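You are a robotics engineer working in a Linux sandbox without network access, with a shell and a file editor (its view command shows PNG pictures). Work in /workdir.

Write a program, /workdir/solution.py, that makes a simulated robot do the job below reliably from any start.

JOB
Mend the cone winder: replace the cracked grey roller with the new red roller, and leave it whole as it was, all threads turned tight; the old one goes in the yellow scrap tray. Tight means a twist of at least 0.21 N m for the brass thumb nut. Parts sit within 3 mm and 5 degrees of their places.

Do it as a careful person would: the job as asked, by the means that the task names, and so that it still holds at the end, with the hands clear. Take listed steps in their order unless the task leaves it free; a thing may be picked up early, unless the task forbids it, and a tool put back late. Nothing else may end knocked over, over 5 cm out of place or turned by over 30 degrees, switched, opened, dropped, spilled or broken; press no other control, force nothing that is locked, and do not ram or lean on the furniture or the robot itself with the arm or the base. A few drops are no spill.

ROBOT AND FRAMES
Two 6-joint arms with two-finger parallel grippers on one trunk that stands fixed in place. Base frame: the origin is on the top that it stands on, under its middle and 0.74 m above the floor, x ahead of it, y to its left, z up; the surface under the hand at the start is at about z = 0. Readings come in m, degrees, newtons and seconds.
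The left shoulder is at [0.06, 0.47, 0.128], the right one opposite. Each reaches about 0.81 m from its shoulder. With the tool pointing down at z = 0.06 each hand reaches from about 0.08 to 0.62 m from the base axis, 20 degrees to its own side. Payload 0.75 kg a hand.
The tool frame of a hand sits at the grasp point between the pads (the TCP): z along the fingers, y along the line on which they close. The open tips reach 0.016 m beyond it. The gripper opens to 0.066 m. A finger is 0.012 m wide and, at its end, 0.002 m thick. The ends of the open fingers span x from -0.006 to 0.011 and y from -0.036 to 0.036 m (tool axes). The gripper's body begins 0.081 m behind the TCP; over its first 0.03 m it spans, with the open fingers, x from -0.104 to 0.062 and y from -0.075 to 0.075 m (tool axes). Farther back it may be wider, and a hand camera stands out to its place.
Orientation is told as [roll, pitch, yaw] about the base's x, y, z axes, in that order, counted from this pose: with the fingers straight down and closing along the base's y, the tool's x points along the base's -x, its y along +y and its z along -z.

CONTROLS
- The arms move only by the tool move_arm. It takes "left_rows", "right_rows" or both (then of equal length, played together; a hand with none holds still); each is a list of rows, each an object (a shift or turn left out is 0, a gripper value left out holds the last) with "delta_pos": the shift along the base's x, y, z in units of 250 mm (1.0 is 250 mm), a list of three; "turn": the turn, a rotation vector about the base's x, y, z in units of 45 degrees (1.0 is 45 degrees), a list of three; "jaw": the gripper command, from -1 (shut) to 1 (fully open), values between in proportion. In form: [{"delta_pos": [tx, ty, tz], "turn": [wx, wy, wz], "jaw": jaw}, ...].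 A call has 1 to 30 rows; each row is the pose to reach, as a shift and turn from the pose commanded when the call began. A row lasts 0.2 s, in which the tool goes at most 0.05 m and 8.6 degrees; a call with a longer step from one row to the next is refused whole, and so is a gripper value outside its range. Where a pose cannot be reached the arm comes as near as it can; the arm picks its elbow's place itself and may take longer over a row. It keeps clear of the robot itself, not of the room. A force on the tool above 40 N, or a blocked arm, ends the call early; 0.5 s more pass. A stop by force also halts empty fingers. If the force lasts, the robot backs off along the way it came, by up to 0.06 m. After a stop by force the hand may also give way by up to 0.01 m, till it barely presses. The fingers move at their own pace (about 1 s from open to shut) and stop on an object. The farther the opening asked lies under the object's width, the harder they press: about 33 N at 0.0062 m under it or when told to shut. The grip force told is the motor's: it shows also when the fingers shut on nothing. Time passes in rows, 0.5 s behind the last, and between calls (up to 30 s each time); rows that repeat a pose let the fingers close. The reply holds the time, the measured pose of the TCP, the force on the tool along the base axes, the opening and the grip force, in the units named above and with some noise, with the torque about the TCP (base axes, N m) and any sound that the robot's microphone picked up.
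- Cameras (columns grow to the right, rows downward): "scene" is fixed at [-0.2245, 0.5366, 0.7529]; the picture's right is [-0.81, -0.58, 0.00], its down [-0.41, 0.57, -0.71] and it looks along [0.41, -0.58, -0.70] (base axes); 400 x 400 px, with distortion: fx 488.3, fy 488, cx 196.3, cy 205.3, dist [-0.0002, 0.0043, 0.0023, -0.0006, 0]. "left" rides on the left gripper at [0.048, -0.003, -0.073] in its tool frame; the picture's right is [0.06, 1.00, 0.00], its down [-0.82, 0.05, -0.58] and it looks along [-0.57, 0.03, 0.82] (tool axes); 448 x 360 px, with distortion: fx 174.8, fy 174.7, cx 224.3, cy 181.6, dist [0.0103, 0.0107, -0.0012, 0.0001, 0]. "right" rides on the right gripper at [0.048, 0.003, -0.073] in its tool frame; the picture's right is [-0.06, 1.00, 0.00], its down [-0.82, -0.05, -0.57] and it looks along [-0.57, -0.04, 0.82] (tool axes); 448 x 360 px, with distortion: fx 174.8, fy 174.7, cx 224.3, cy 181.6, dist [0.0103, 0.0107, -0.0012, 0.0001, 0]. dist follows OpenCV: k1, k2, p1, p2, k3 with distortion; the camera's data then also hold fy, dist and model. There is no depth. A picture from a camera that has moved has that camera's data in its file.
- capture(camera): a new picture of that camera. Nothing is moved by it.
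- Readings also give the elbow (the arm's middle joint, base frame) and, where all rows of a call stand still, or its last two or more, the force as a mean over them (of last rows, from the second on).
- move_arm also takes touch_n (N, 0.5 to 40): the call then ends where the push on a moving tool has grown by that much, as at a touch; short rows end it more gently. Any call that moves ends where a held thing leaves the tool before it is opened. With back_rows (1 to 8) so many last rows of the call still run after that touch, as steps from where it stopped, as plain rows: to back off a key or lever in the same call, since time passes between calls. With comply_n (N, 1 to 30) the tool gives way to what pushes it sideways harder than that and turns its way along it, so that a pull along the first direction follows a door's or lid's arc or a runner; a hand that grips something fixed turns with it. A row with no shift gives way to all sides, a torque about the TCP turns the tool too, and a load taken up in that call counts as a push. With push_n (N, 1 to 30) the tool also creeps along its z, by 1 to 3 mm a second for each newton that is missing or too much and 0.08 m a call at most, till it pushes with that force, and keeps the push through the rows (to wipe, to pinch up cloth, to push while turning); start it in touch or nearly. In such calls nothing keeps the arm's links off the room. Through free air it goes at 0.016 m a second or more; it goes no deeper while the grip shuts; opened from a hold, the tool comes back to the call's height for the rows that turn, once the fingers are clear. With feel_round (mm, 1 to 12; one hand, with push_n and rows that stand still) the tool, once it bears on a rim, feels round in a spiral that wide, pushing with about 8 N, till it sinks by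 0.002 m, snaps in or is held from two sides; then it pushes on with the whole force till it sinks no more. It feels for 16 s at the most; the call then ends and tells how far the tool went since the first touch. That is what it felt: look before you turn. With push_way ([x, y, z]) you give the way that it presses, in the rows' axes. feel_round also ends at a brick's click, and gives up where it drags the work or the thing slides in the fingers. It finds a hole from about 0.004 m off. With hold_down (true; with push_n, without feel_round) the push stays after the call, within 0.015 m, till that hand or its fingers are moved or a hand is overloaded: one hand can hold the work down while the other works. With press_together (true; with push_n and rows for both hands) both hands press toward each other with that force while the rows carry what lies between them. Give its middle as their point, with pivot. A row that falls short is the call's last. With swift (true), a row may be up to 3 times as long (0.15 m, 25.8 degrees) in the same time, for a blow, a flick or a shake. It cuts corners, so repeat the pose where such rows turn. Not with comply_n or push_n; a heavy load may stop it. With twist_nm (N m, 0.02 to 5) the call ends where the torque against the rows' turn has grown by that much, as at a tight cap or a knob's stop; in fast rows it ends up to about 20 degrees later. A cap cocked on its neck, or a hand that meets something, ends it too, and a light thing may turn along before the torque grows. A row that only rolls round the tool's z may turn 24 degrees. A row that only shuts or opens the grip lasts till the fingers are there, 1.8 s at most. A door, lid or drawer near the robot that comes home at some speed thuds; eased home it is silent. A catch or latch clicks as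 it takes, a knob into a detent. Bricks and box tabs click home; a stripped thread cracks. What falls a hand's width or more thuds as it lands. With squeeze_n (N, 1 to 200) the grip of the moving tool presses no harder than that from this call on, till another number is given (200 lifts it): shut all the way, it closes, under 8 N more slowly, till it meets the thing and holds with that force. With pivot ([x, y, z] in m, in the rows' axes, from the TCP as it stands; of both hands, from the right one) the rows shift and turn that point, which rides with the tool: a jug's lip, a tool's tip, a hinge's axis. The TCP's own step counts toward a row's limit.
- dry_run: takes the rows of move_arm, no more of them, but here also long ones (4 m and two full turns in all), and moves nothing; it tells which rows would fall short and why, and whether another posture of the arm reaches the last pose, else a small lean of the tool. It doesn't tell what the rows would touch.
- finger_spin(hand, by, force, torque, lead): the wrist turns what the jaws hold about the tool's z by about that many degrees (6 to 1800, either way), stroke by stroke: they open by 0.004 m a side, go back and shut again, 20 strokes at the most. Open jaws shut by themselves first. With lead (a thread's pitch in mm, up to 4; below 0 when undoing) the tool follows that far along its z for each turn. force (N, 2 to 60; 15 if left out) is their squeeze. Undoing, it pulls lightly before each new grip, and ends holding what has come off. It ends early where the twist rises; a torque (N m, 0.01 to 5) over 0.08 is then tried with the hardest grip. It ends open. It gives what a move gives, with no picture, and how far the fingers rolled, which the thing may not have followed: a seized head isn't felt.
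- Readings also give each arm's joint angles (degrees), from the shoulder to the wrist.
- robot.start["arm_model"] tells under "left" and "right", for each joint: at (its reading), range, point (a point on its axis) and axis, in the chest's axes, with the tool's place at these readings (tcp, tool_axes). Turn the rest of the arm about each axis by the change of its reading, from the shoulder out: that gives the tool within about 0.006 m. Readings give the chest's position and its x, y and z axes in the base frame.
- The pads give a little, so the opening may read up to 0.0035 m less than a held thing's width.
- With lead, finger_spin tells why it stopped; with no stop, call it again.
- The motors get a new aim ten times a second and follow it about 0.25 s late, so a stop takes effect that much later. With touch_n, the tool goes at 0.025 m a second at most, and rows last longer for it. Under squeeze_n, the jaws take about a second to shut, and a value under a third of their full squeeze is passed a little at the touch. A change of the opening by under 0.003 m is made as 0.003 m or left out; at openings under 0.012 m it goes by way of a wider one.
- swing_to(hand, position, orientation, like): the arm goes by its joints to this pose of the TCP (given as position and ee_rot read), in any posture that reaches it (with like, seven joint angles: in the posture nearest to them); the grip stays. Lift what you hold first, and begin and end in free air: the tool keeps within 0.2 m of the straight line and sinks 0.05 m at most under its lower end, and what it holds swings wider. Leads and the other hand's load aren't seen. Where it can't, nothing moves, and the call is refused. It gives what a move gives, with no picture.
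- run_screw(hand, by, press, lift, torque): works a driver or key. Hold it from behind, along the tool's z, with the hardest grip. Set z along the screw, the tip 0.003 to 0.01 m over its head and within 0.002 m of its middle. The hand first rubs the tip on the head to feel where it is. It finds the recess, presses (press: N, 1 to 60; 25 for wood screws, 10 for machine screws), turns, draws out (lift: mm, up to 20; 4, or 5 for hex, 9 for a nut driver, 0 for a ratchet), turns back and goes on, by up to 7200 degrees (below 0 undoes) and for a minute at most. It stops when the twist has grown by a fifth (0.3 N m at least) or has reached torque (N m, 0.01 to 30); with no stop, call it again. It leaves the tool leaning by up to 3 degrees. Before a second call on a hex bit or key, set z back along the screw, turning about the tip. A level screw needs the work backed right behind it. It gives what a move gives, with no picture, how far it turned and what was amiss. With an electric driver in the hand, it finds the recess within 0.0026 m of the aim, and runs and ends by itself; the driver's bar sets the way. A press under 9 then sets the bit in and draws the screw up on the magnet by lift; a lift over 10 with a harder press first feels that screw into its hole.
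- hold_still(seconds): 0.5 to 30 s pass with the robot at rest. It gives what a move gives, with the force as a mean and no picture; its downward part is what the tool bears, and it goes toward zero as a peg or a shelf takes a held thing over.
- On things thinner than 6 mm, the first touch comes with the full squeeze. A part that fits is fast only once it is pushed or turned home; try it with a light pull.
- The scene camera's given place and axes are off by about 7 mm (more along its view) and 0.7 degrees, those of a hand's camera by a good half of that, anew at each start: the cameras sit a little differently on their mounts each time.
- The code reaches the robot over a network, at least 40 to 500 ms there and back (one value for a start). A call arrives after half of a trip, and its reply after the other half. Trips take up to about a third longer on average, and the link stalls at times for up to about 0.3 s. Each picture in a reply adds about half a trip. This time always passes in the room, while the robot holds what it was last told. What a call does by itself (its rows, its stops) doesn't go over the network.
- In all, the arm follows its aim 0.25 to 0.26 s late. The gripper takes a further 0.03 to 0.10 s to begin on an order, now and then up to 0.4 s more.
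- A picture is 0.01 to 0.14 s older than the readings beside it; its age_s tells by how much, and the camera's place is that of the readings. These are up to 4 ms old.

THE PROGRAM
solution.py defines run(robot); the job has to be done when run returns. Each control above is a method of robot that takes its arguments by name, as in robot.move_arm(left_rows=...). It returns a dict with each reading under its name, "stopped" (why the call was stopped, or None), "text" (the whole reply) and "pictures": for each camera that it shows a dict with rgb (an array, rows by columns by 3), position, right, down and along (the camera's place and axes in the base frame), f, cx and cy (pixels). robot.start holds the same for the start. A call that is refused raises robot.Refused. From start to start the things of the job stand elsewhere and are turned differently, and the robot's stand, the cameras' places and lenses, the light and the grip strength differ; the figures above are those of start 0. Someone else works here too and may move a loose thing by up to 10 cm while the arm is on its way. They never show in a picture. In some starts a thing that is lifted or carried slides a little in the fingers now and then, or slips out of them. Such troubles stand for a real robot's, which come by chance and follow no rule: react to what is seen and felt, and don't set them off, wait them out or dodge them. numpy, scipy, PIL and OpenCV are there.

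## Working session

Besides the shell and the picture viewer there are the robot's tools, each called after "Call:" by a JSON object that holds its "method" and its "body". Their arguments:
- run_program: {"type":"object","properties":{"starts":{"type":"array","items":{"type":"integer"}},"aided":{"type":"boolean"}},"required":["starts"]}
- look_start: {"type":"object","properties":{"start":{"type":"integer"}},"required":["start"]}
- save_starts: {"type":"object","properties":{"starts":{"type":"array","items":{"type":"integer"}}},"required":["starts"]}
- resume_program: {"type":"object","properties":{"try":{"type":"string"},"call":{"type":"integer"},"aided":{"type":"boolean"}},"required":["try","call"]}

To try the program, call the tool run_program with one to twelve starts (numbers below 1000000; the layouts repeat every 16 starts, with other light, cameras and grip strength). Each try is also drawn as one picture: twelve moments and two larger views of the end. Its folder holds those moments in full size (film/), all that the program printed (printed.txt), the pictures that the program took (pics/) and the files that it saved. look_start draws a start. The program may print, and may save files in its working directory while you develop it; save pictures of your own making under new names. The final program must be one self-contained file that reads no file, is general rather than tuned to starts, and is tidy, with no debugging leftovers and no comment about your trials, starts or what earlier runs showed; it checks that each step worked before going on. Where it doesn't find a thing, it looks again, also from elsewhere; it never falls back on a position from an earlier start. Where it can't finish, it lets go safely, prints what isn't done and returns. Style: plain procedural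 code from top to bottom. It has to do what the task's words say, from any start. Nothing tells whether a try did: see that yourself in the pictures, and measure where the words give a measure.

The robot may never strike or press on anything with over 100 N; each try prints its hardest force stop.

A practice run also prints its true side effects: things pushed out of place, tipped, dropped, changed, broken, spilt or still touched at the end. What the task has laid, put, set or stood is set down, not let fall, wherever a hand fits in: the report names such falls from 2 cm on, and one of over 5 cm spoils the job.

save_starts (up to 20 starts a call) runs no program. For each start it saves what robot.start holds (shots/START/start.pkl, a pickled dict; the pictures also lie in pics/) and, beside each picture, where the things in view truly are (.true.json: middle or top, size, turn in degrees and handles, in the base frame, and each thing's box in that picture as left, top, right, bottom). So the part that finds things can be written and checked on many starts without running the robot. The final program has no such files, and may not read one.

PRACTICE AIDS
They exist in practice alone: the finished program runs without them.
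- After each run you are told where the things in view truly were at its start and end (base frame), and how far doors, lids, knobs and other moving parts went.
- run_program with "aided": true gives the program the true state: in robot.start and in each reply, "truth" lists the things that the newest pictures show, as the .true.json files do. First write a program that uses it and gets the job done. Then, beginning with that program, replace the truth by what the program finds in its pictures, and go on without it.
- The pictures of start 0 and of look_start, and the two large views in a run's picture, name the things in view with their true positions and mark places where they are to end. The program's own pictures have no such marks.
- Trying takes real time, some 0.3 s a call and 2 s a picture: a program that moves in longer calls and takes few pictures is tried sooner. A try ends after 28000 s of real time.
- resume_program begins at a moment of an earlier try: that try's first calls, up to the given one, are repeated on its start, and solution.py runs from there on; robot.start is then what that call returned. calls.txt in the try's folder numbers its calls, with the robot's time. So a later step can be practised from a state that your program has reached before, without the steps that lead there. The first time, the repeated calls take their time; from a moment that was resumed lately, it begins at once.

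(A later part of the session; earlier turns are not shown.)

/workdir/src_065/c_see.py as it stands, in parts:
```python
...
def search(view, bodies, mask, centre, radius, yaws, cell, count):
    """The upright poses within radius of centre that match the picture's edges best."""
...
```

Call:
{"method": "run_program", "body": {"starts": [65,66,67,68,69,70,71,72,73,74,75,76]}}

```text
start 65: the program ran to its end; ended at 2243 s after 1150 calls; force stops 0; side effects: none; picture: runs/070_start65/film.png
truly, at the start (base frame, m): blue winder base middle [0.139, -0.036, 0.052], turned -95.0 degrees; crank wheel middle [0.143, 0.009, 0.043], turned -95.0 degrees; new red roller middle [0.174, -0.286, 0.03], turned -99.0 degrees; bridge bar middle [0.136, -0.064, 0.044], turned -95.0 degrees; cream winding core middle [0.136, -0.064, 0.099], turned -95.0 degrees; brass thumb nut middle [0.089, -0.06, 0.055], turned -95.0 degrees; brass thumb nut middle [0.183, -0.068, 0.055], turned -95.0 degrees; cracked grey roller middle [0.136, -0.064, 0.042], turned -95.0 degrees; scrap top [0.175, 0.286, 0.004], turned -82.0 degrees; cone winder leaflet middle [0.43, -0.048, 0.133], turned -100.0 degrees; spares board middle [0.174, -0.286, 0.003], turned -99.0 degrees; yellow scrap tray middle [0.175, 0.286, 0.013], turned -82.0 degrees
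truly, at the end (base frame, m): blue winder base middle [0.138, -0.046, 0.052], turned -95.0 degrees; crank wheel middle [0.142, -0.001, 0.043], turned -95.0 degrees; new red roller middle [0.135, -0.073, 0.042], turned -104.0 degrees; bridge bar middle [0.135, -0.073, 0.044], turned -96.0 degrees; cream winding core middle [0.135, -0.073, 0.099], turned -95.0 degrees; brass thumb nut middle [0.088, -0.069, 0.055], turned 126.0 degrees; brass thumb nut middle [0.182, -0.077, 0.055], turned 131.0 degrees; cracked grey roller middle [0.173, 0.287, 0.028], turned 19.0 degrees; scrap top [0.175, 0.286, 0.004], turned -82.0 degrees; yellow scrap tray middle [0.175, 0.286, 0.013], turned -82.0 degrees; spares board middle [0.174, -0.286, 0.003], turned -99.0 degrees; blue towel middle [0.29, 0.516, 0.026], its own corners [[0.234, 0.43, 0.009], [0.267, 0.485, 0.001], [0.325, 0.6, 0.001], [0.23, 0.48, 0.014]], 16% lying open; cone winder leaflet middle [0.43, -0.048, 0.133], turned -100.0 degrees
The far nut is tight: the wrist read 0.39 N m.
The near nut is tight: the wrist read 0.46 N m.
The winder is mended.
cpu 25.9 calls 1150 pics 139

start 66: the program ran to its end; ended at 2432 s after 1233 calls; force stops 0; side effects: none; picture: runs/070_start66/film.png
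truly, at the start (base frame, m): blue winder base middle [0.175, -0.07, 0.052], turned -71.0 degrees; crank wheel middle [0.161, -0.028, 0.043], turned -71.0 degrees; new red roller middle [0.112, -0.291, 0.03], turned -78.0 degrees; bridge bar middle [0.184, -0.096, 0.044], turned -71.0 degrees; cream winding core middle [0.184, -0.096, 0.099], turned -71.0 degrees; brass thumb nut middle [0.139, -0.111, 0.055], turned -71.0 degrees; brass thumb nut middle [0.228, -0.081, 0.055], turned -71.0 degrees; cracked grey roller middle [0.184, -0.096, 0.042], turned -71.0 degrees; scrap top [0.104, 0.259, 0.004], turned -129.0 degrees; blue towel middle [0.29, 0.516, 0.026], its own corners [[0.234, 0.43, 0.009], [0.267, 0.485, 0.001], [0.325, 0.6, 0.001], [0.23, 0.48, 0.014]], 16% lying open; spares board middle [0.112, -0.291, 0.003], turned -78.0 degrees; cone winder leaflet middle [0.434, -0.06, 0.133], turned -84.0 degrees
truly, at the end (base frame, m): blue winder base middle [0.173, -0.075, 0.052], turned -69.0 degrees; crank wheel middle [0.157, -0.033, 0.043], turned -70.0 degrees; new red roller middle [0.183, -0.101, 0.042], turned -57.0 degrees; bridge bar middle [0.184, -0.1, 0.044], turned -69.0 degrees; cream winding core middle [0.184, -0.1, 0.099], turned -70.0 degrees; brass thumb nut middle [0.139, -0.117, 0.055], turned 151.0 degrees; brass thumb nut middle [0.227, -0.084, 0.055], turned 149.0 degrees; cracked grey roller middle [0.103, 0.259, 0.028], turned 14.0 degrees; scrap top [0.104, 0.259, 0.004], turned -129.0 degrees; blue towel middle [0.29, 0.516, 0.026], its own corners [[0.234, 0.43, 0.009], [0.267, 0.485, 0.001], [0.325, 0.6, 0.001], [0.23, 0.48, 0.014]], 16% lying open; spares board middle [0.112, -0.291, 0.003], turned -78.0 degrees;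 yellow scrap tray middle [0.104, 0.259, 0.013], turned -129.0 degrees; cone winder leaflet middle [0.434, -0.06, 0.133], turned -84.0 degrees
The far nut is tight: the wrist read 0.42 N m.
The near nut is tight: the wrist read 0.42 N m.
The winder is mended.
cpu 27.0 calls 1233 pics 153

start 67: the program ran to its end; ended at 2279 s after 1063 calls; force stops 0; side effects: none; picture: runs/070_start67/film.png
truly, at the start (base frame, m): blue winder base middle [0.145, -0.065, 0.052], turned -82.0 degrees; crank wheel middle [0.139, -0.02, 0.043], turned -82.0 degrees; new red roller middle [0.142, -0.282, 0.03], turned -106.0 degrees; bridge bar middle [0.149, -0.092, 0.044], turned -82.0 degrees; cream winding core middle [0.149, -0.092, 0.099], turned -82.0 degrees; brass thumb nut middle [0.102, -0.098, 0.055], turned -82.0 degrees; brass thumb nut middle [0.195, -0.086, 0.055], turned -82.0 degrees; cracked grey roller middle [0.149, -0.092, 0.042], turned -82.0 degrees; scrap top [0.109, 0.284, 0.004], turned -77.0 degrees; blue towel middle [0.29, 0.516, 0.026], its own corners [[0.234, 0.43, 0.009], [0.267, 0.485, 0.001], [0.325, 0.6, 0.001], [0.23, 0.48, 0.014]], 16% lying open; spares board middle [0.142, -0.282, 0.003], turned -106.0 degrees; yellow scrap tray middle [0.109, 0.284, 0.013], turned -77.0 degrees; cone winder leaflet middle [0.427, 0.015, 0.133], turned -81.0 degrees
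truly, at the end (base frame, m): blue winder base middle [0.145, -0.065, 0.052], turned -83.0 degrees; crank wheel middle [0.139, -0.021, 0.043], turned -83.0 degrees; new red roller middle [0.149, -0.093, 0.042], turned -103.0 degrees; bridge bar middle [0.148, -0.092, 0.044], turned -82.0 degrees; cream winding core middle [0.148, -0.093, 0.099], turned -82.0 degrees; brass thumb nut middle [0.102, -0.099, 0.055], turned 125.0 degrees; brass thumb nut middle [0.195, -0.087, 0.055], turned 141.0 degrees; cracked grey roller middle [0.11, 0.284, 0.028], turned 12.0 degrees; scrap top [0.11, 0.283, 0.004], turned -77.0 degrees; blue towel middle [0.29, 0.516, 0.026], its own corners [[0.234, 0.43, 0.009], [0.267, 0.485, 0.001], [0.325, 0.6, 0.001], [0.23, 0.48, 0.014]], 16% lying open; spares board middle [0.142, -0.282, 0.003], turned -106.0 degrees; yellow scrap tray middle [0.11, 0.283, 0.013], turned -77.0 degrees; cone winder leaflet middle [0.427, 0.015, 0.133], turned -81.0 degrees
The far nut is tight: the wrist read 0.39 N m.
The near nut is tight: the wrist read 0.51 N m.
The winder is mended.
cpu 25.1 calls 1063 pics 137

start 68: the program ran to its end; ended at 724 s after 422 calls; force stops 0; side effects: none; picture: runs/070_start68/film.png
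truly, at the start (base frame, m): blue winder base middle [0.18, 0.004, 0.052], turned -93.0 degrees; crank wheel middle [0.182, 0.049, 0.043], turned -93.0 degrees; new red roller middle [0.122, -0.272, 0.03], turned -127.0 degrees; bridge bar middle [0.178, -0.024, 0.044], turned -93.0 degrees; cream winding core middle [0.178, -0.024, 0.099], turned -93.0 degrees; brass thumb nut middle [0.131, -0.021, 0.055], turned -93.0 degrees; brass thumb nut middle [0.225, -0.026, 0.055], turned -93.0 degrees; cracked grey roller middle [0.178, -0.024, 0.042], turned -93.0 degrees; scrap top [0.156, 0.265, 0.004], turned -122.0 degrees; cone winder leaflet middle [0.438, -0.068, 0.133], turned -99.0 degrees; yellow scrap tray middle [0.156, 0.265, 0.013], turned -122.0 degrees; spares board middle [0.122, -0.272, 0.003], turned -127.0 degrees
truly, at the end (base frame, m): blue winder base middle [0.179, 0.003, 0.052], turned -94.0 degrees; crank wheel middle [0.182, 0.048, 0.043], turned -94.0 degrees; new red roller middle [0.122, -0.272, 0.03], turned -127.0 degrees; bridge bar middle [0.177, -0.025, 0.044], turned -94.0 degrees; cream winding core middle [0.399, -0.553, 0.043], turned -89.0 degrees; brass thumb nut middle [0.13, -0.021, 0.055], turned -94.0 degrees; brass thumb nut middle [0.23, -0.064, 0.022], turned -144.0 degrees; cracked grey roller middle [0.177, -0.025, 0.042], turned -94.0 degrees; scrap top [0.156, 0.265, 0.004], turned -122.0 degrees; yellow scrap tray middle [0.156, 0.265, 0.013], turned -122.0 degrees; spares board middle [0.122, -0.272, 0.003], turned -127.0 degrees; cone winder leaflet middle [0.438, -0.068, 0.133], turned -99.0 degrees
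 235   !! move_arm t=455.2 stopped=stopped in row 7 (right hand): the held thing left the tool; the commanded pose is now the measured one stopped in 
 235   XX go_over: the far nut slipped
Trouble: the far nut slipped.
 264    XX locate: the far nut is not to be seen within reach
Trouble: the far nut is not to be seen within reach.
 341    XX locate: the far nut is not to be seen within reach
Trouble: the far nut is not to be seen within reach.
 362   XX take_from_table: the hand did not get down to the far nut
Trouble: the hand did not get down to the far nut.
 391   XX take_from_table: the hand did not get down to the far nut
Trouble: the hand did not get down to the far nut.
 420   XX take_from_table: the hand did not get down to the far nut
Trouble: the hand did not get down to the far nut.
Not done: unscrew the far nut; unscrew the near nut; take off the bar; calibrate the left arm; put the grey roller in the tray; fit the red roller; put the bar back; screw the far nut tight; screw the near nut tight; put the cone core back; take the hand away.
cpu 61.3 calls 422 pics 74

start 69: the program ran to its end; ended at 3023 s after 1635 calls; force stops 0; side effects: none; picture: runs/070_start69/film.png
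truly, at the start (base frame, m): blue winder base middle [0.158, 0.001, 0.052], turned -75.0 degrees; crank wheel middle [0.146, 0.045, 0.043], turned -75.0 degrees; new red roller middle [0.165, -0.223, 0.03], turned -112.0 degrees; bridge bar middle [0.165, -0.025, 0.044], turned -75.0 degrees; cream winding core middle [0.165, -0.025, 0.099], turned -75.0 degrees; brass thumb nut middle [0.119, -0.037, 0.055], turned -75.0 degrees; brass thumb nut middle [0.21, -0.013, 0.055], turned -75.0 degrees; cracked grey roller middle [0.165, -0.025, 0.042], turned -75.0 degrees; scrap top [0.123, 0.271, 0.004], turned -84.0 degrees; cone winder leaflet middle [0.416, -0.078, 0.133], turned -78.0 degrees; spares board middle [0.165, -0.223, 0.003], turned -112.0 degrees; yellow scrap tray middle [0.123, 0.271, 0.013], turned -84.0 degrees
truly, at the end (base frame, m): blue winder base middle [0.152, -0.007, 0.052], turned -79.0 degrees; crank wheel middle [0.144, 0.037, 0.043], turned -79.0 degrees; new red roller middle [0.157, -0.034, 0.042], turned -101.0 degrees; bridge bar middle [0.158, -0.033, 0.044], turned -79.0 degrees; cream winding core middle [0.157, -0.034, 0.099], turned -79.0 degrees; brass thumb nut middle [0.112, -0.043, 0.055], turned 144.0 degrees; brass thumb nut middle [0.204, -0.025, 0.055], turned 87.0 degrees; cracked grey roller middle [0.122, 0.271, 0.028], turned 22.0 degrees; scrap top [0.123, 0.27, 0.004], turned -84.0 degrees; yellow scrap tray middle [0.123, 0.27, 0.013], turned -84.0 degrees; spares board middle [0.164, -0.223, 0.003], turned -111.0 degrees; cone winder leaflet middle [0.416, -0.078, 0.133], turned -78.0 degrees
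 536   !! move_arm t=1051.9 stopped=stopped in row 9 (right hand): the held thing left the tool; the commanded pose is now the measured one stopped in
 536   XX go_over: the red roller slipped
Trouble: the red roller slipped.
 845    XX pass_tip: the bar does not go on
Trouble: the bar does not go on.
 854   XX look: the bar is not to be seen in the hand
Trouble: the bar is not to be seen in the hand.
 856  XX look: the bar is not to be seen in the hand
1071    XX pass_tip: the bar has shifted in the fingers
Trouble: the bar has shifted in the fingers.
1080   XX look: the bar is not to be seen in the hand
Trouble: the bar is not to be seen in the hand.
1083  XX look: the bar is not to be seen in the hand
The far nut is tight: the wrist read 0.43 N m.
The near nut is tight: the wrist read 0.45 N m.
The winder is mended.
cpu 52.8 calls 1635 pics 235

start 70: the program ran to its end; ended at 2569 s after 1196 calls; force stops 0; side effects: none; picture: runs/070_start70/film.png
truly, at the start (base frame, m): blue winder base middle [0.145, -0.085, 0.052], turned -82.0 degrees; crank wheel middle [0.139, -0.04, 0.043], turned -82.0 degrees; new red roller middle [0.038, -0.288, 0.03], turned -92.0 degrees; bridge bar middle [0.149, -0.112, 0.044], turned -82.0 degrees; cream winding core middle [0.149, -0.112, 0.099], turned -82.0 degrees; brass thumb nut middle [0.102, -0.118, 0.055], turned -82.0 degrees; brass thumb nut middle [0.195, -0.106, 0.055], turned -82.0 degrees; cracked grey roller middle [0.149, -0.112, 0.042], turned -82.0 degrees; scrap top [0.039, 0.25, 0.004], turned -85.0 degrees; blue towel middle [0.24, 0.516, 0.026], its own corners [[0.184, 0.43, 0.009], [0.217, 0.485, 0.001], [0.275, 0.6, 0.001], [0.18, 0.48, 0.014]], 16% lying open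; cone winder leaflet middle [0.373, -0.115, 0.133], turned -88.0 degrees; spares board middle [0.038, -0.288, 0.003], turned -92.0 degrees
truly, at the end (base frame, m): blue winder base middle [0.144, -0.089, 0.052], turned -83.0 degrees; crank wheel middle [0.139, -0.044, 0.043], turned -83.0 degrees; new red roller middle [0.147, -0.116, 0.042], turned -87.0 degrees; bridge bar middle [0.147, -0.117, 0.044], turned -83.0 degrees; cream winding core middle [0.147, -0.116, 0.099], turned -83.0 degrees; brass thumb nut middle [0.1, -0.122, 0.055], turned 85.0 degrees; brass thumb nut middle [0.194, -0.11, 0.055], turned 104.0 degrees; cracked grey roller middle [0.037, 0.252, 0.028], turned -9.0 degrees; scrap top [0.039, 0.25, 0.004], turned -85.0 degrees; blue towel middle [0.24, 0.516, 0.026], its own corners [[0.184, 0.43, 0.009], [0.217, 0.485, 0.001], [0.275, 0.6, 0.001], [0.18, 0.48, 0.014]], 16% lying open; yellow scrap tray middle [0.039, 0.25, 0.013], turned -85.0 degrees; spares board middle [0.038, -0.288, 0.003], turned -92.0 degrees; cone winder leaflet middle [0.373, -0.115, 0.133], turned -88.0 degrees
The far nut is tight: the wrist read 0.41 N m.
The near nut is tight: the wrist read 0.41 N m.
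The winder is mended.
cpu 28.1 calls 1196 pics 163

start 71: the program ran to its end; ended at 3982 s after 2370 calls; force stops 0; side effects: none; picture: runs/070_start71/film.png
truly, at the start (base frame, m): blue winder base middle [0.169, -0.115, 0.052], turned -109.0 degrees; crank wheel middle [0.184, -0.072, 0.043], turned -109.0 degrees; new red roller middle [0.204, -0.368, 0.03], turned -69.0 degrees; bridge bar middle [0.16, -0.141, 0.044], turned -109.0 degrees; cream winding core middle [0.16, -0.141, 0.099], turned -109.0 degrees; brass thumb nut middle [0.116, -0.125, 0.055], turned -109.0 degrees; brass thumb nut middle [0.205, -0.156, 0.055], turned -109.0 degrees; cracked grey roller middle [0.16, -0.141, 0.042], turned -109.0 degrees; scrap top [0.158, 0.228, 0.004], turned -114.0 degrees; blue towel middle [0.29, 0.466, 0.026], its own corners [[0.234, 0.38, 0.009], [0.267, 0.435, 0.001], [0.325, 0.55, 0.001], [0.23, 0.43, 0.014]], 16% lying open; cone winder leaflet middle [0.435, -0.156, 0.133], turned -97.0 degrees; spares board middle [0.204, -0.368, 0.003], turned -69.0 degrees; yellow scrap tray middle [0.158, 0.228, 0.013], turned -114.0 degrees
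truly, at the end (base frame, m): blue winder base middle [0.167, -0.124, 0.052], turned -110.0 degrees; crank wheel middle [0.183, -0.082, 0.043], turned -109.0 degrees; new red roller middle [0.158, -0.15, 0.042], turned -87.0 degrees; bridge bar middle [0.158, -0.151, 0.044], turned -110.0 degrees; cream winding core middle [0.158, -0.15, 0.099], turned -97.0 degrees; brass thumb nut middle [0.114, -0.134, 0.055], turned 103.0 degrees; brass thumb nut middle [0.202, -0.166, 0.055], turned 118.0 degrees; cracked grey roller middle [0.156, 0.229, 0.028], turned -4.0 degrees; scrap top [0.158, 0.227, 0.004], turned -114.0 degrees; spares board middle [0.204, -0.368, 0.003], turned -69.0 degrees; blue towel middle [0.29, 0.466, 0.026], its own corners [[0.234, 0.38, 0.009], [0.267, 0.435, 0.001], [0.325, 0.55, 0.001], [0.23, 0.43, 0.014]], 16% lying open; yellow scrap tray middle [0.158, 0.227, 0.013], turned -114.0 degrees; cone winder leaflet middle [0.435, -0.156, 0.133], turned -97.0 degrees
 679    XX pass_tip: the bar has shifted in the fingers
Trouble: the bar has shifted in the fingers.
 953    XX pass_tip: the bar does not go on
Trouble: the bar does not go on.
1216    XX pass_tip: the bar does not go on
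Trouble: the bar does not go on.
1446    XX pass_tip: the bar does not go on
Trouble: the bar does not go on.
1639    XX pass_tip: the bar has shifted in the fingers
Trouble: the bar has shifted in the fingers.
The far nut is tight: the wrist read 0.50 N m.
The near nut is tight: the wrist read 0.43 N m.
The winder is mended.
cpu 50.8 calls 2370 pics 400

start 72: the program ran to its end; ended at 2141 s after 1135 calls; force stops 0; side effects: none; picture: runs/070_start72/film.png
truly, at the start (base frame, m): blue winder base middle [0.166, 0.007, 0.052], turned -92.0 degrees; crank wheel middle [0.168, 0.052, 0.043], turned -92.0 degrees; new red roller middle [0.114, -0.26, 0.03], turned -107.0 degrees; bridge bar middle [0.165, -0.02, 0.044], turned -92.0 degrees; cream winding core middle [0.165, -0.02, 0.099], turned -92.0 degrees; brass thumb nut middle [0.118, -0.018, 0.055], turned -92.0 degrees; brass thumb nut middle [0.212, -0.022, 0.055], turned -92.0 degrees; cracked grey roller middle [0.165, -0.02, 0.042], turned -92.0 degrees; scrap top [0.195, 0.311, 0.004], turned -78.0 degrees; cone winder leaflet middle [0.418, -0.001, 0.133], turned -92.0 degrees; yellow scrap tray middle [0.195, 0.311, 0.013], turned -78.0 degrees; spares board middle [0.114, -0.26, 0.003], turned -107.0 degrees
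truly, at the end (base frame, m): blue winder base middle [0.166, 0.005, 0.052], turned -93.0 degrees; crank wheel middle [0.169, 0.05, 0.043], turned -93.0 degrees; new red roller middle [0.165, -0.022, 0.042], turned -112.0 degrees; bridge bar middle [0.165, -0.022, 0.044], turned -93.0 degrees; cream winding core middle [0.165, -0.022, 0.099], turned -93.0 degrees; brass thumb nut middle [0.118, -0.019, 0.055], turned 131.0 degrees; brass thumb nut middle [0.212, -0.025, 0.055], turned 129.0 degrees; cracked grey roller middle [0.193, 0.31, 0.028], turned 22.0 degrees; scrap top [0.196, 0.311, 0.004], turned -78.0 degrees; yellow scrap tray middle [0.196, 0.311, 0.013], turned -78.0 degrees; spares board middle [0.114, -0.26, 0.003], turned -107.0 degrees; blue towel middle [0.29, 0.566, 0.026], its own corners [[0.234, 0.48, 0.009], [0.267, 0.535, 0.001], [0.325, 0.65, 0.001], [0.23, 0.53, 0.014]], 16% lying open; cone winder leaflet middle [0.418, -0.001, 0.133], turned -92.0 degrees
The far nut is tight: the wrist read 0.46 N m.
The near nut is tight: the wrist read 0.45 N m.
The winder is mended.
cpu 25.8 calls 1135 pics 138

start 73: the program ran to its end; ended at 2137 s after 1106 calls; force stops 0; side effects: none; picture: runs/070_start73/film.png
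truly, at the start (base frame, m): blue winder base middle [0.188, 0.035, 0.052], turned -85.0 degrees; crank wheel middle [0.184, 0.08, 0.043], turned -85.0 degrees; new red roller middle [0.108, -0.241, 0.03], turned -69.0 degrees; bridge bar middle [0.19, 0.008, 0.044], turned -85.0 degrees; cream winding core middle [0.19, 0.008, 0.099], turned -85.0 degrees; brass thumb nut middle [0.144, 0.004, 0.055], turned -85.0 degrees; brass thumb nut middle [0.237, 0.012, 0.055], turned -85.0 degrees; cracked grey roller middle [0.19, 0.008, 0.042], turned -85.0 degrees; scrap top [0.141, 0.266, 0.004], turned -65.0 degrees; cone winder leaflet middle [0.43, -0.029, 0.133], turned -104.0 degrees; yellow scrap tray middle [0.141, 0.266, 0.013], turned -65.0 degrees; spares board middle [0.108, -0.241, 0.003], turned -69.0 degrees
truly, at the end (base frame, m): blue winder base middle [0.186, 0.031, 0.052], turned -85.0 degrees; crank wheel middle [0.183, 0.076, 0.043], turned -86.0 degrees; new red roller middle [0.189, 0.004, 0.042], turned -64.0 degrees; bridge bar middle [0.188, 0.003, 0.044], turned -85.0 degrees; cream winding core middle [0.188, 0.004, 0.099], turned -85.0 degrees; brass thumb nut middle [0.142, 0.0, 0.055], turned 138.0 degrees; brass thumb nut middle [0.235, 0.008, 0.055], turned 136.0 degrees; cracked grey roller middle [0.14, 0.267, 0.028], turned 10.0 degrees; scrap top [0.141, 0.266, 0.004], turned -65.0 degrees; yellow scrap tray middle [0.141, 0.266, 0.013], turned -65.0 degrees; spares board middle [0.107, -0.241, 0.003], turned -69.0 degrees; blue towel middle [0.29, 0.566, 0.026], its own corners [[0.234, 0.48, 0.009], [0.267, 0.535, 0.001], [0.325, 0.65, 0.001], [0.23, 0.53, 0.014]], 16% lying open; cone winder leaflet middle [0.43, -0.029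, 0.133], turned -104.0 degrees
The far nut is tight: the wrist read 0.41 N m.
The near nut is tight: the wrist read 0.39 N m.
The winder is mended.
cpu 25.9 calls 1106 pics 136

start 74: the program ran to its end; ended at 2187 s after 1160 calls; force stops 0; side effects: none; picture: runs/070_start74/film.png
truly, at the start (base frame, m): blue winder base middle [0.178, 0.034, 0.052], turned -116.0 degrees; crank wheel middle [0.198, 0.075, 0.043], turned -116.0 degrees; new red roller middle [0.105, -0.246, 0.03], turned -79.0 degrees; bridge bar middle [0.166, 0.01, 0.044], turned -116.0 degrees; cream winding core middle [0.166, 0.01, 0.099], turned -116.0 degrees; brass thumb nut middle [0.124, 0.03, 0.055], turned -116.0 degrees; brass thumb nut middle [0.209, -0.011, 0.055], turned -116.0 degrees; cracked grey roller middle [0.166, 0.01, 0.042], turned -116.0 degrees; scrap top [0.214, 0.289, 0.004], turned -100.0 degrees; cone winder leaflet middle [0.434, -0.035, 0.133], turned -93.0 degrees; yellow scrap tray middle [0.214, 0.289, 0.013], turned -100.0 degrees; spares board middle [0.105, -0.246, 0.003], turned -79.0 degrees
truly, at the end (base frame, m): blue winder base middle [0.177, 0.028, 0.052], turned -116.0 degrees; crank wheel middle [0.197, 0.069, 0.043], turned -116.0 degrees; new red roller middle [0.165, 0.003, 0.042], turned -105.0 degrees; bridge bar middle [0.166, 0.004, 0.044], turned -116.0 degrees; cream winding core middle [0.165, 0.004, 0.099], turned -115.0 degrees; brass thumb nut middle [0.123, 0.024, 0.055], turned 105.0 degrees; brass thumb nut middle [0.207, -0.017, 0.055], turned 52.0 degrees; cracked grey roller middle [0.214, 0.288, 0.028], turned -2.0 degrees; scrap top [0.214, 0.289, 0.004], turned -100.0 degrees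; yellow scrap tray middle [0.214, 0.289, 0.013], turned -100.0 degrees; spares board middle [0.105, -0.246, 0.003], turned -79.0 degrees; cone winder leaflet middle [0.434, -0.035, 0.133], turned -93.0 degrees
 641   !! move_arm t=1237.8 stopped=stopped in row 16 (right hand): the held thing left the tool; the commanded pose is now the measured one stopped i
 641   XX go_over: the bar slipped
Trouble: the bar slipped.
The far nut is tight: the wrist read 0.42 N m.
The near nut is tight: the wrist read 0.39 N m.
The winder is mended.
cpu 27.2 calls 1160 pics 141

start 75: the program ran to its end; ended at 2669 s after 1175 calls; force stops 0; side effects: none; picture: runs/070_start75/film.png
truly, at the start (base frame, m): blue winder base middle [0.169, -0.015, 0.052], turned -73.0 degrees; crank wheel middle [0.156, 0.028, 0.043], turned -73.0 degrees; new red roller middle [0.159, -0.259, 0.03], turned -74.0 degrees; bridge bar middle [0.177, -0.041, 0.044], turned -73.0 degrees; cream winding core middle [0.177, -0.041, 0.099], turned -73.0 degrees; brass thumb nut middle [0.132, -0.055, 0.055], turned -73.0 degrees; brass thumb nut middle [0.222, -0.028, 0.055], turned -73.0 degrees; cracked grey roller middle [0.177, -0.041, 0.042], turned -73.0 degrees; scrap top [0.201, 0.265, 0.004], turned -85.0 degrees; cone winder leaflet middle [0.434, -0.015, 0.133], turned -88.0 degrees; spares board middle [0.159, -0.259, 0.003], turned -74.0 degrees; yellow scrap tray middle [0.201, 0.265, 0.013], turned -85.0 degrees
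truly, at the end (base frame, m): blue winder base middle [0.169, -0.017, 0.052], turned -74.0 degrees; crank wheel middle [0.156, 0.027, 0.043], turned -74.0 degrees; new red roller middle [0.176, -0.043, 0.042], turned -57.0 degrees; bridge bar middle [0.177, -0.042, 0.044], turned -73.0 degrees; cream winding core middle [0.176, -0.043, 0.099], turned -74.0 degrees; brass thumb nut middle [0.132, -0.056, 0.055], turned 149.0 degrees; brass thumb nut middle [0.222, -0.03, 0.055], turned 134.0 degrees; cracked grey roller middle [0.2, 0.265, 0.028], turned 40.0 degrees; scrap top [0.201, 0.265, 0.004], turned -85.0 degrees; yellow scrap tray middle [0.201, 0.265, 0.013], turned -85.0 degrees; spares board middle [0.159, -0.259, 0.003], turned -74.0 degrees; blue towel middle [0.29, 0.566, 0.026], its own corners [[0.234, 0.48, 0.009], [0.267, 0.535, 0.001], [0.325, 0.65, 0.001], [0.23, 0.53, 0.014]], 16% lying open; cone winder leaflet middle [0.434, -0.015, 0.133], turned -88.0 degrees
 453   !! move_arm t=1077.7 stopped=stopped in row 17 (right hand): the held thing left the tool; the commanded pose is now the measured one stopped i
 453   XX go_over: the bar slipped
Trouble: the bar slipped.
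The far nut is tight: the wrist read 0.42 N m.
 914   !! move_arm t=2086.2 stopped=stopped in row 7 (right hand): the held thing left the tool; the commanded pose is now the measured one stopped in
 914   XX take_from_table: the near nut slipped
Trouble: the near nut slipped.
The near nut is tight: the wrist read 0.46 N m.
The winder is mended.
cpu 32.6 calls 1175 pics 152

start 76: the program ran to its end; ended at 2317 s after 1270 calls; force stops 0; side effects: none; picture: runs/070_start76/film.png
truly, at the start (base frame, m): blue winder base middle [0.173, 0.006, 0.052], turned -122.0 degrees; crank wheel middle [0.197, 0.045, 0.043], turned -122.0 degrees; new red roller middle [0.123, -0.224, 0.03], turned -84.0 degrees; bridge bar middle [0.159, -0.017, 0.044], turned -122.0 degrees; cream winding core middle [0.159, -0.017, 0.099], turned -122.0 degrees; brass thumb nut middle [0.119, 0.008, 0.055], turned -122.0 degrees; brass thumb nut middle [0.199, -0.042, 0.055], turned -122.0 degrees; cracked grey roller middle [0.159, -0.017, 0.042], turned -122.0 degrees; scrap top [0.12, 0.257, 0.004], turned -123.0 degrees; cone winder leaflet middle [0.439, -0.065, 0.133], turned -91.0 degrees; spares board middle [0.123, -0.224, 0.003], turned -84.0 degrees; yellow scrap tray middle [0.12, 0.257, 0.013], turned -123.0 degrees
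truly, at the end (base frame, m): blue winder base middle [0.173, 0.0, 0.052], turned -122.0 degrees; crank wheel middle [0.197, 0.038, 0.043], turned -121.0 degrees; new red roller middle [0.158, -0.024, 0.042], turned -116.0 degrees; bridge bar middle [0.159, -0.023, 0.044], turned -122.0 degrees; cream winding core middle [0.158, -0.024, 0.099], turned -122.0 degrees; brass thumb nut middle [0.119, 0.002, 0.055], turned 101.0 degrees; brass thumb nut middle [0.198, -0.048, 0.055], turned 103.0 degrees; cracked grey roller middle [0.118, 0.258, 0.028], turned -23.0 degrees; scrap top [0.12, 0.257, 0.004], turned -123.0 degrees; yellow scrap tray middle [0.12, 0.257, 0.013], turned -123.0 degrees; blue towel middle [0.29, 0.566, 0.026], its own corners [[0.234, 0.48, 0.009], [0.267, 0.535, 0.001], [0.325, 0.65, 0.001], [0.23, 0.53, 0.014]], 16% lying open; spares board middle [0.123, -0.224, 0.003], turned -84.0 degrees; cone winder leaflet middle [0.439, -0.065, 0.133], turned -91.0 degrees
 693    XX pass_tip: the bar has shifted in the fingers
Trouble: the bar has shifted in the fingers.
The far nut is tight: the wrist read 0.42 N m.
The near nut is tight: the wrist read 0.43 N m.
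The winder is mended.
cpu 28.6 calls 1270 pics 159
```

```bash
cd /workdir; awk '$1>=600 && $1<=700' runs/070_start71/trace.txt | cut -c1-230 | head -90
```

```text
 604    settle True [-0.6 0.2 -0.3 | -0.1 0.3 0.0]
 605    dip 10.3 -> [1.1 -0.9 25.2 | -0.5 -0.3 -0.0] w 25.2 F [ -3 -12  15] b 15.7 Tz -0.01
 606    look f340 0.99/316 W [165.1 -145.3 0.4 | 0.1 0.2 -108.8] held 0.88/211 grip [0.6 -0.1 0.3 | 0.3 -0.9 -0.2] seat [1.0 -1.0 25.2 | -0.3 -0.3 -0.0]
 607    dip -4.8 -> [1.0 -0.4 28.0 | -0.0 -0.4 -0.0] w 25.2 F [ 2  5 -8] b -1.3 Tz -0.02
 608    look f342 0.99/329 W [164.9 -145.5 0.3 | 0.2 0.3 -108.7] held 0.88/212 grip [0.6 -0.1 0.0 | 0.4 -0.7 -0.2] seat [1.3 0.0 28.0 | 0.0 -0.2 -0.1]
 616    settle True [-0.4 -0.0 0.4 | 0.1 0.1 -0.0]
 617    dip 9.6 -> [0.4 -0.7 25.3 | -0.9 -0.3 0.1] w 25.2 F [ -4 -12  14] b 15.4 Tz -0.02
 618    look f344 1.00/322 W [164.8 -145.6 0.3 | 0.2 0.3 -108.8] held 0.85/206 grip [0.6 -0.1 0.2 | 0.5 -0.7 -0.2] seat [0.4 -0.6 25.5 | -0.7 -0.3 0.1]
 619    dip -4.5 -> [1.2 -0.2 27.7 | -0.4 -0.5 0.0] w 25.2 F [ 2  7 -6] b -1.0 Tz -0.01
 620    look f346 0.99/316 W [165.2 -145.4 0.7 | 0.2 0.3 -108.8] held 0.88/211 grip [0.6 -0.1 0.2 | 0.6 -0.7 -0.3] seat [0.8 -0.5 27.3 | -0.3 -0.5 0.1]
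 623    settle True [-0.2 0.2 -0.2 | 0.8 -0.2 -0.1]
 624    dip 10.2 -> [0.4 -1.3 25.0 | -1.7 -0.2 -0.0] w 25.2 F [ -4 -14  14] b 17.0 Tz -0.02
 625    look f348 0.99/308 W [165.1 -145.4 0.3 | 0.1 0.2 -108.8] held 0.86/206 grip [0.6 -0.1 0.4 | 0.8 -0.7 -0.3] seat [0.4 -1.4 25.5 | -1.6 -0.3 -0.0]
 626    dip -4.5 -> [1.3 -0.7 28.3 | -1.0 -0.5 0.0] w 25.2 F [ 2  9 -4] b -0.8 Tz 0.01
 627    look f350 0.98/306 W [164.9 -145.4 0.4 | 0.1 0.2 -108.8] held 0.89/215 grip [0.6 -0.0 0.3 | 0.9 -0.7 -0.3] seat [1.5 -0.6 28.1 | -1.0 -0.6 0.0]
 629    settle True [0.1 0.1 -0.0 | 0.3 0.0 -0.0]
 630    dip 10.0 -> [0.6 -0.9 25.3 | -1.1 -0.4 0.1] w 25.2 F [ -3 -10  16] b 15.0 Tz 0.05
 631    look f352 0.98/306 W [165.1 -145.5 0.4 | 0.2 0.3 -108.8] held 0.86/208 grip [0.6 -0.1 0.2 | 1.0 -0.7 -0.3] seat [0.5 -0.8 25.3 | -1.0 -0.3 0.0]
 632    dip -4.7 -> [1.4 -0.2 27.2 | -0.7 -0.6 0.0] w 25.2 F [ 3  6 -6] b -1.5 Tz 0.02
 633    look f354 0.99/309 W [164.9 -145.3 0.4 | 0.1 0.2 -108.8] held 0.90/215 grip [0.6 -0.0 0.3 | 1.1 -0.8 -0.3] seat [1.6 -0.3 27.3 | -0.6 -0.7 0.1]
 636    settle True [0.0 0.1 -0.7 | 0.7 -0.2 -0.1]
 637    dip 10.7 -> [-0.1 -1.1 18.2 | -2.4 -0.3 0.3] w 25.2 F [-2 -4  3] b 0.0 Tz 0.05
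 638    look f356 0.98/310 W [165.1 -145.4 0.4 | 0.1 0.2 -108.8] held 0.86/207 grip [0.5 -0.1 -0.0 | 1.2 -0.7 -0.3] seat [-0.3 -1.2 17.9 | -2.3 -0.3 0.3]
 638   pass_tip 
 639    dip -4.1 -> [-0.3 -0.7 19.8 | -2.0 -0.3 0.2] w 25.2 F [ 2  5 -6] b 0.0 Tz -0.04
 640    look f358 0.99/314 W [165.0 -145.2 0.4 | 0.1 0.2 -108.8] held 0.88/212 grip [0.6 -0.0 0.4 | 1.2 -0.7 -0.3] seat [-0.1 -0.8 20.2 | -1.9 -0.3 0.2]
 641    settle True [0.2 -0.2 -0.5 | 0.2 0.2 -0.3]
 642    dip 10.5 -> [0.2 -0.8 9.8 | -1.6 -0.3 0.1] w 25.2 F [-2 -6  0] b 0.0 Tz -0.10
 643    look f360 0.98/321 W [164.9 -145.1 0.4 | 0.0 0.0 -108.8] held 0.80/192 grip [0.4 -0.0 -0.2 | 1.2 1.0 -0.5] seat [0.1 -1.0 9.1 | -1.5 1.3 -0.2]
 643   pass_tip 
 644    dip -2.9 -> [0.6 -0.6 9.4 | -1.4 1.0 -0.2] w 25.2 F [ 1  2 -8] b 0.0 Tz -0.04
 645    look f362 0.98/314 W [165.0 -145.1 0.3 | -0.0 0.1 -108.8] held 0.82/196 grip [0.4 -0.0 0.0 | 1.2 1.0 -0.5] seat [0.5 -0.5 9.7 | -1.5 0.9 -0.2]
 653    settle True [-0.2 -0.3 -0.9 | -0.1 0.2 -0.1]
 654    dip 10.9 -> [1.2 -0.7 3.8 | -1.2 -0.4 0.0] w 25.2 F [-2 -4 10] b 7.7 Tz -0.07
 655    grip True f365 0.76/178 [0.1 -0.1 0.1 | 1.1 4.9 -0.6]
 655    look f366 0.97/288 W [165.0 -145.2 0.6 | -0.1 0.0 -108.8] held 0.76/178 grip [0.1 -0.1 0.1 | 1.1 4.9 -0.6] seat [0.8 -0.8 3.5 | -1.1 3.4 -0.1]
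 656    dip -8.5 -> [0.7 0.9 8.6 | -0.2 3.4 -0.2] w 25.2 F [ 1  5 -9] b -1.9 Tz -0.03
 657    look f368 0.99/318 W [165.0 -144.9 0.5 | 0.0 0.0 -108.8] held 0.83/194 grip [0.0 -0.1 -0.2 | 1.1 5.4 -0.5] seat [0.9 0.7 8.5 | -0.3 4.0 -0.1]
 663    settle True [-0.1 -0.2 0.0 | 0.5 -0.1 0.1]
 664    dip 10.0 -> [0.8 -1.1 7.0 | -1.2 -0.3 -0.2] w 25.2 F [ 0 -2 19] b 14.4 Tz -0.09
 665    grip True f371 0.75/175 [0.0 -0.1 -0.0 | 1.1 5.6 -0.4]
 665    look f372 0.88/279 W [165.1 -144.7 0.8 | -0.2 -0.1 -108.8] held 0.75/175 grip [0.0 -0.1 -0.0 | 1.1 5.6 -0.4] seat [0.5 -1.5 6.9 | -1.1 -0.4 -0.1]
 666    dip -5.1 -> [0.6 -0.3 10.9 | -0.4 -0.3 -0.1] w 25.2 F [ 3 10 -4] b -1.0 Tz -0.03
 667    grip True f375 0.72/164 [0.2 -0.1 0.3 | 1.1 9.3 -0.5]
 667    look f376 0.93/315 W [164.8 -144.9 0.5 | -0.2 -0.2 -108.8] held 0.72/164 grip [0.2 -0.1 0.3 | 1.1 9.3 -0.5] seat [0.9 -0.1 11.5 | -0.3 3.4 -0.1]
 675    settle True [-0.4 0.1 0.4 | -0.1 0.2 -0.1]
 676    dip 9.6 -> [0.9 -0.9 3.8 | -1.0 -0.5 0.2] w 25.2 F [-1 -6 11] b 8.5 Tz 0.04
 677    grip True f379 0.70/157 [0.4 -0.1 0.2 | 1.1 13.2 -0.5]
 677    look f380 0.89/259 W [164.8 -144.7 1.1 | -0.4 0.0 -108.8] held 0.70/157 grip [0.4 -0.1 0.2 | 1.1 13.2 -0.5] seat [1.0 -0.9 3.2 | -1.3 3.2 0.1]
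 678    dip -8.8 -> [0.9 0.5 9.6 | -0.3 3.3 0.0] w 25.2 F [ 2  8 -5] b -1.1 Tz -0.04
 679    grip True f383 0.68/152 [0.5 -0.1 0.4 | 1.1 13.2 -0.6]
 679    look f384 0.90/276 W [164.9 -144.8 0.8 | -0.4 -0.2 -108.8] held 0.68/152 grip [0.5 -0.1 0.4 | 1.1 13.2 -0.6] seat [0.9 0.3 10.0 | -0.0 3.3 -0.0]
 679    XX pass_tip: the bar has shifted in the fingers
 679 recover ['bar']
 679  draw_off 
 687   slide True [0.2 -0.2 -1.0 | -0.5 0.2 -0.1] w 25.0 F [-1  2 -8] b -0.3 Tz 0.09
 688   look f386 0.95/260 W [164.6 -145.2 0.0 | -0.1 0.3 -108.7] held 0.87/194 grip [-0.8 -0.1 -7.0 | 1.0 14.7 -0.4] seat [0.9 1.6 66.2 | -0.2 5.1 0.1]
 689  carried at 100
 690  look f388 1.00/232 W [165.0 -145.0 0.1 | 0.2 0.1 -108.8] held 0.88/196 grip [-0.9 -0.1 -7.1 | 0.8 14.7 -0.3] seat [-0.1 -0.1 74.5 | 0.5 14.5 0.1]
 690 refit ['bar']
 691  lay_on_turning_spot ['bar']
 691   set_down ['bar']
 693    carried at 27
 695    grip True f392 0.74/162 [-0.5 0.1 -8.3 | 0.5 14.0 -0.4]
 699    slide False [0.1 -0.3 -6.1 | -0.0 0.3 -0.2] w 25.0 F [-15   7   5] b 3.8 Tz -0.06
```

```bash
cd /workdir && cat > dev/bar1.py <<'E'
import glob,re,sys
for r in sorted(sum([glob.glob('runs/%s_*'%k) for k in sys.argv[1:]],[])):
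    L=open(r+'/trace.txt').read().split('\n');on=False;out='';prev=''
    for l in L:
        if "refit ['bar']" in l: on=True
        if 'screw_on' in l: on=False
        if not on: continue
        if 'pass_tip' in l and 'XX' not in l: out+=' |'
        if 'XX' in l: out+=' XX\n      '
        m=re.search(r'look .* seat \[(\S+) (\S+) (\S+) \| (\S+) (\S+) (\S+)\]',l)
        if m and (re.search(r'dip \d',prev) or 'slide' in prev) and float(m[3])<27: out+=' %s%.0f/%.0f'%('s' if 'slide' in prev else '',float(m[3]),float(m[5]))
        if ' seat bar' in l: out+=' ='+l.split('[')[-1][:14]
        if 'grip ' not in l[:20] : prev=l
    print(r[5:8],r[-2:],out[:330])
E
python3 dev/bar1.py 057 061 062 070
```

```text
057 32  | s26/0 17/0 | 9/1 | 0/-1 =0.4 -0.6 0.5 |
057 33  | 19/0 | 11/-0 | s11/-0 1/-1 =0.4 -0.9 -0.9 
057 34  | 19/0 | 10/1 | 2/-0 s-1/-1 =0.4 0.6 -0.8 |
057 35  | 18/-0 | 11/0 | s11/0 1/-0 s0/-2 =0.3 0.5 0.2 | 
057 36  | 26/0 25/0 25/0 26/0 20/0 | 10/-0 | s11/-0 2/0 s-1/-1 =-0.1 0.5 -0.9 
057 37  | 18/1 | 11/1 | s11/1 1/-0 =-0.1 -0.6 0.9 
057 38  | 18/0 | 11/-0 | s11/-0 9/-1 -1/-1 =-0.2 -0.8 -0.3
057 39  | 19/0 | 12/1 | s12/1 4/3 s-1/-0 =0.1 0.4 -1.0 |
061 22  | 20/0 | s23/0 13/-1 | s13/-2 4/2 s-0/-2 =-0.3 -1.1 0.2 
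061 35  | 18/0 | 11/0 | s11/0 5/2 s-1/-1 =0.2 -1.0 0.3 |
061 36  | s26/0 20/0 | s23/-0 17/0 14/-0 | s12/-0 2/-0 s-1/-1 =-0.2 -0.0 -0.2
061 40  | 17/-0 | 10/-0 | 0/-1 =-0.6 -0.9 -0.1
061 41  | s26/0 26/0 26/1 19/1 | 12/1 | s12/1 4/3 s-0/-1 =-0.2 -0.3 0.7 
061 42  | 19/-0 | 10/-0 | s12/0 3/-0 s-1/-0 =0.5 -0.3 -0.4 
061 43  | 19/0 | 11/0 | s11/0 0/-1 =-0.3 -0.8 -0.7
061 44  | s26/0 18/-1 | 11/-1 | s11/-1 0/-1 =-0.1 -0.5 -0.5
062 45 
062 46 
062 47  | 19/0 | 12/-0 | s11/-0 1/-0 =-0.5 -0.2 -0.7
062 48  | 19/0 | 11/-0 | s11/-0 2/-1 s-0/-1 =0.3 0.5 -0.3 |
062 49  | 18/-0 | 11/-1 | s11/-1 2/0 s-0/-1 =0.8 0.1 0.0 | 
062 50  | 18/1 | 10/0 | 1/1 =0.0 -0.6 -0.0 
062 51  | 25/1 25/1 19/1 | 12/1 | s12/0 7/-1 7/-0 0/-0 =-0.4 -0.6 -0.8
062 52  | 25/0 25/-0 19/0 | 12/0 | s12/-0 2/-0 s-0/-2 =0.4 0.4 -0.6 |
062 53  | 17/1 | 11/-0 | s11/-0 8/-2 7/-0 -0/0 =-0.1 -0.7 0.4 
062 54  | 25/0 25/0 25/0 25/-0 25/0 18/0 | 12/-1 | s12/-1 4/2 s-0/-1 =0.9 -0.5 0.1 |
062 55  | 25/-0 26/-0 26/-0 26/0 26/0 17/-0 | 13/5 | s13/2 8/-0 XX
       | 19/-0 | 14/-6 | s12/-3 7/-1 XX
       | 20/-0 | 12/-0 | s12/-0 1/-0 =-0.1 -0.0 -0.3
062 56  | 18/1 | 12/1 | s12/1 7/-1 3/1 s-1/-1 =0.1 0.5 -0.6 |
070 65  | 25/-0 25/-0 21/0 | s21/0 13/-0 | s12/-0 3/-0 s-1/-0 =0.9 0.1 0.0 | 
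070 66  | 20/1 | s22/0 12/0 | s12/0 7/-0 4/0 s-1/-0 =-0.5 -0.6 0.2 
070 67  | 20/0 | 12/2 | s12/2 5/3 2/-0 s0/-1 =0.5 -0.4 1.1 |
070 68 
070 69  | 19/-1 | 12/-0 | s12/-0 8/-1 8/-1 8/-1 8/-1 7/-1 7/-0 8/-0 8/-1 8/-0 7/-1 8/-1 7/0 7/-1 7/-0 8/-1 7/1 XX
       XX
       XX
       | 19/-1 | 12/0 | s12/1 8/-1 8/-1 8/-1 8/-1 8/-1 8/-1 8/-1 8/-2 9/-2 9/-2 8/-1 8/-1 8/-1 XX
       XX
       XX
       | 18/-1 | 9/1 | 8/-1 7/-1 1/0 s-1/-1 =-0.1 0.6 -0.7 
070 70  | 25/0 25/0 25/0 25/0 25/0 21/0 | s21/-0 14/1 | s12/0 7/-0 7/-0 7/-0 7/-0 4/3 7/-0 7/-0 7/-0 2/1 s-1/-1 =0.3 -0.7 -0.1 
070 71  | 25/-0 25/-0 26/-0 26/-0 25/-0 18/-0 | 9/1 | 4/3 7/-0 3/3 XX
       | 26/0 26/0 26/-0 26/0 26/0 18/-0 | 14/4 12/-0 | s12/-0 8/-0 8/-1 7/-0 7/-0 7/-1 7/-1 7/-0 7/-0 8/-0 8/-1 7/-0 7/-0 8/-0 8/-0 7/-0 7/-0 XX
       | 26/0 26/0 25/-0 26/0 25/-0 21/-0 | s22/-0 17/0 17/0 14/-0 | s12/-0 8/-0 7/-1 7/-1 7/-1 8/-0 7/-0 8/-0 7/-0 7/-0 
070 72  | 26/-0 17/0 | 8/0 | 1/-1 =-0.5 -0.5 -0.3
070 73  | 17/0 | 8/-0 | 4/3 -1/-1 =-0.2 -1.0 0.1 
070 74  XX
       | 19/-0 | 11/-0 | s11/-0 2/-0 s-0/-0 =0.9 0.2 -0.3 |
070 75  | 20/0 | s23/0 11/-0 | s11/-1 1/-0 s-1/-1 =0.7 0.4 -0.4 |
070 76  | 18/-0 | 10/0 | s11/-0 4/3 8/-0 4/4 8/-0 XX
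       | 25/-3 17/-0 | 11/-1 | s11/-0 1/-0 s-1/-0 =0.7 0.0 -0.9 |
```

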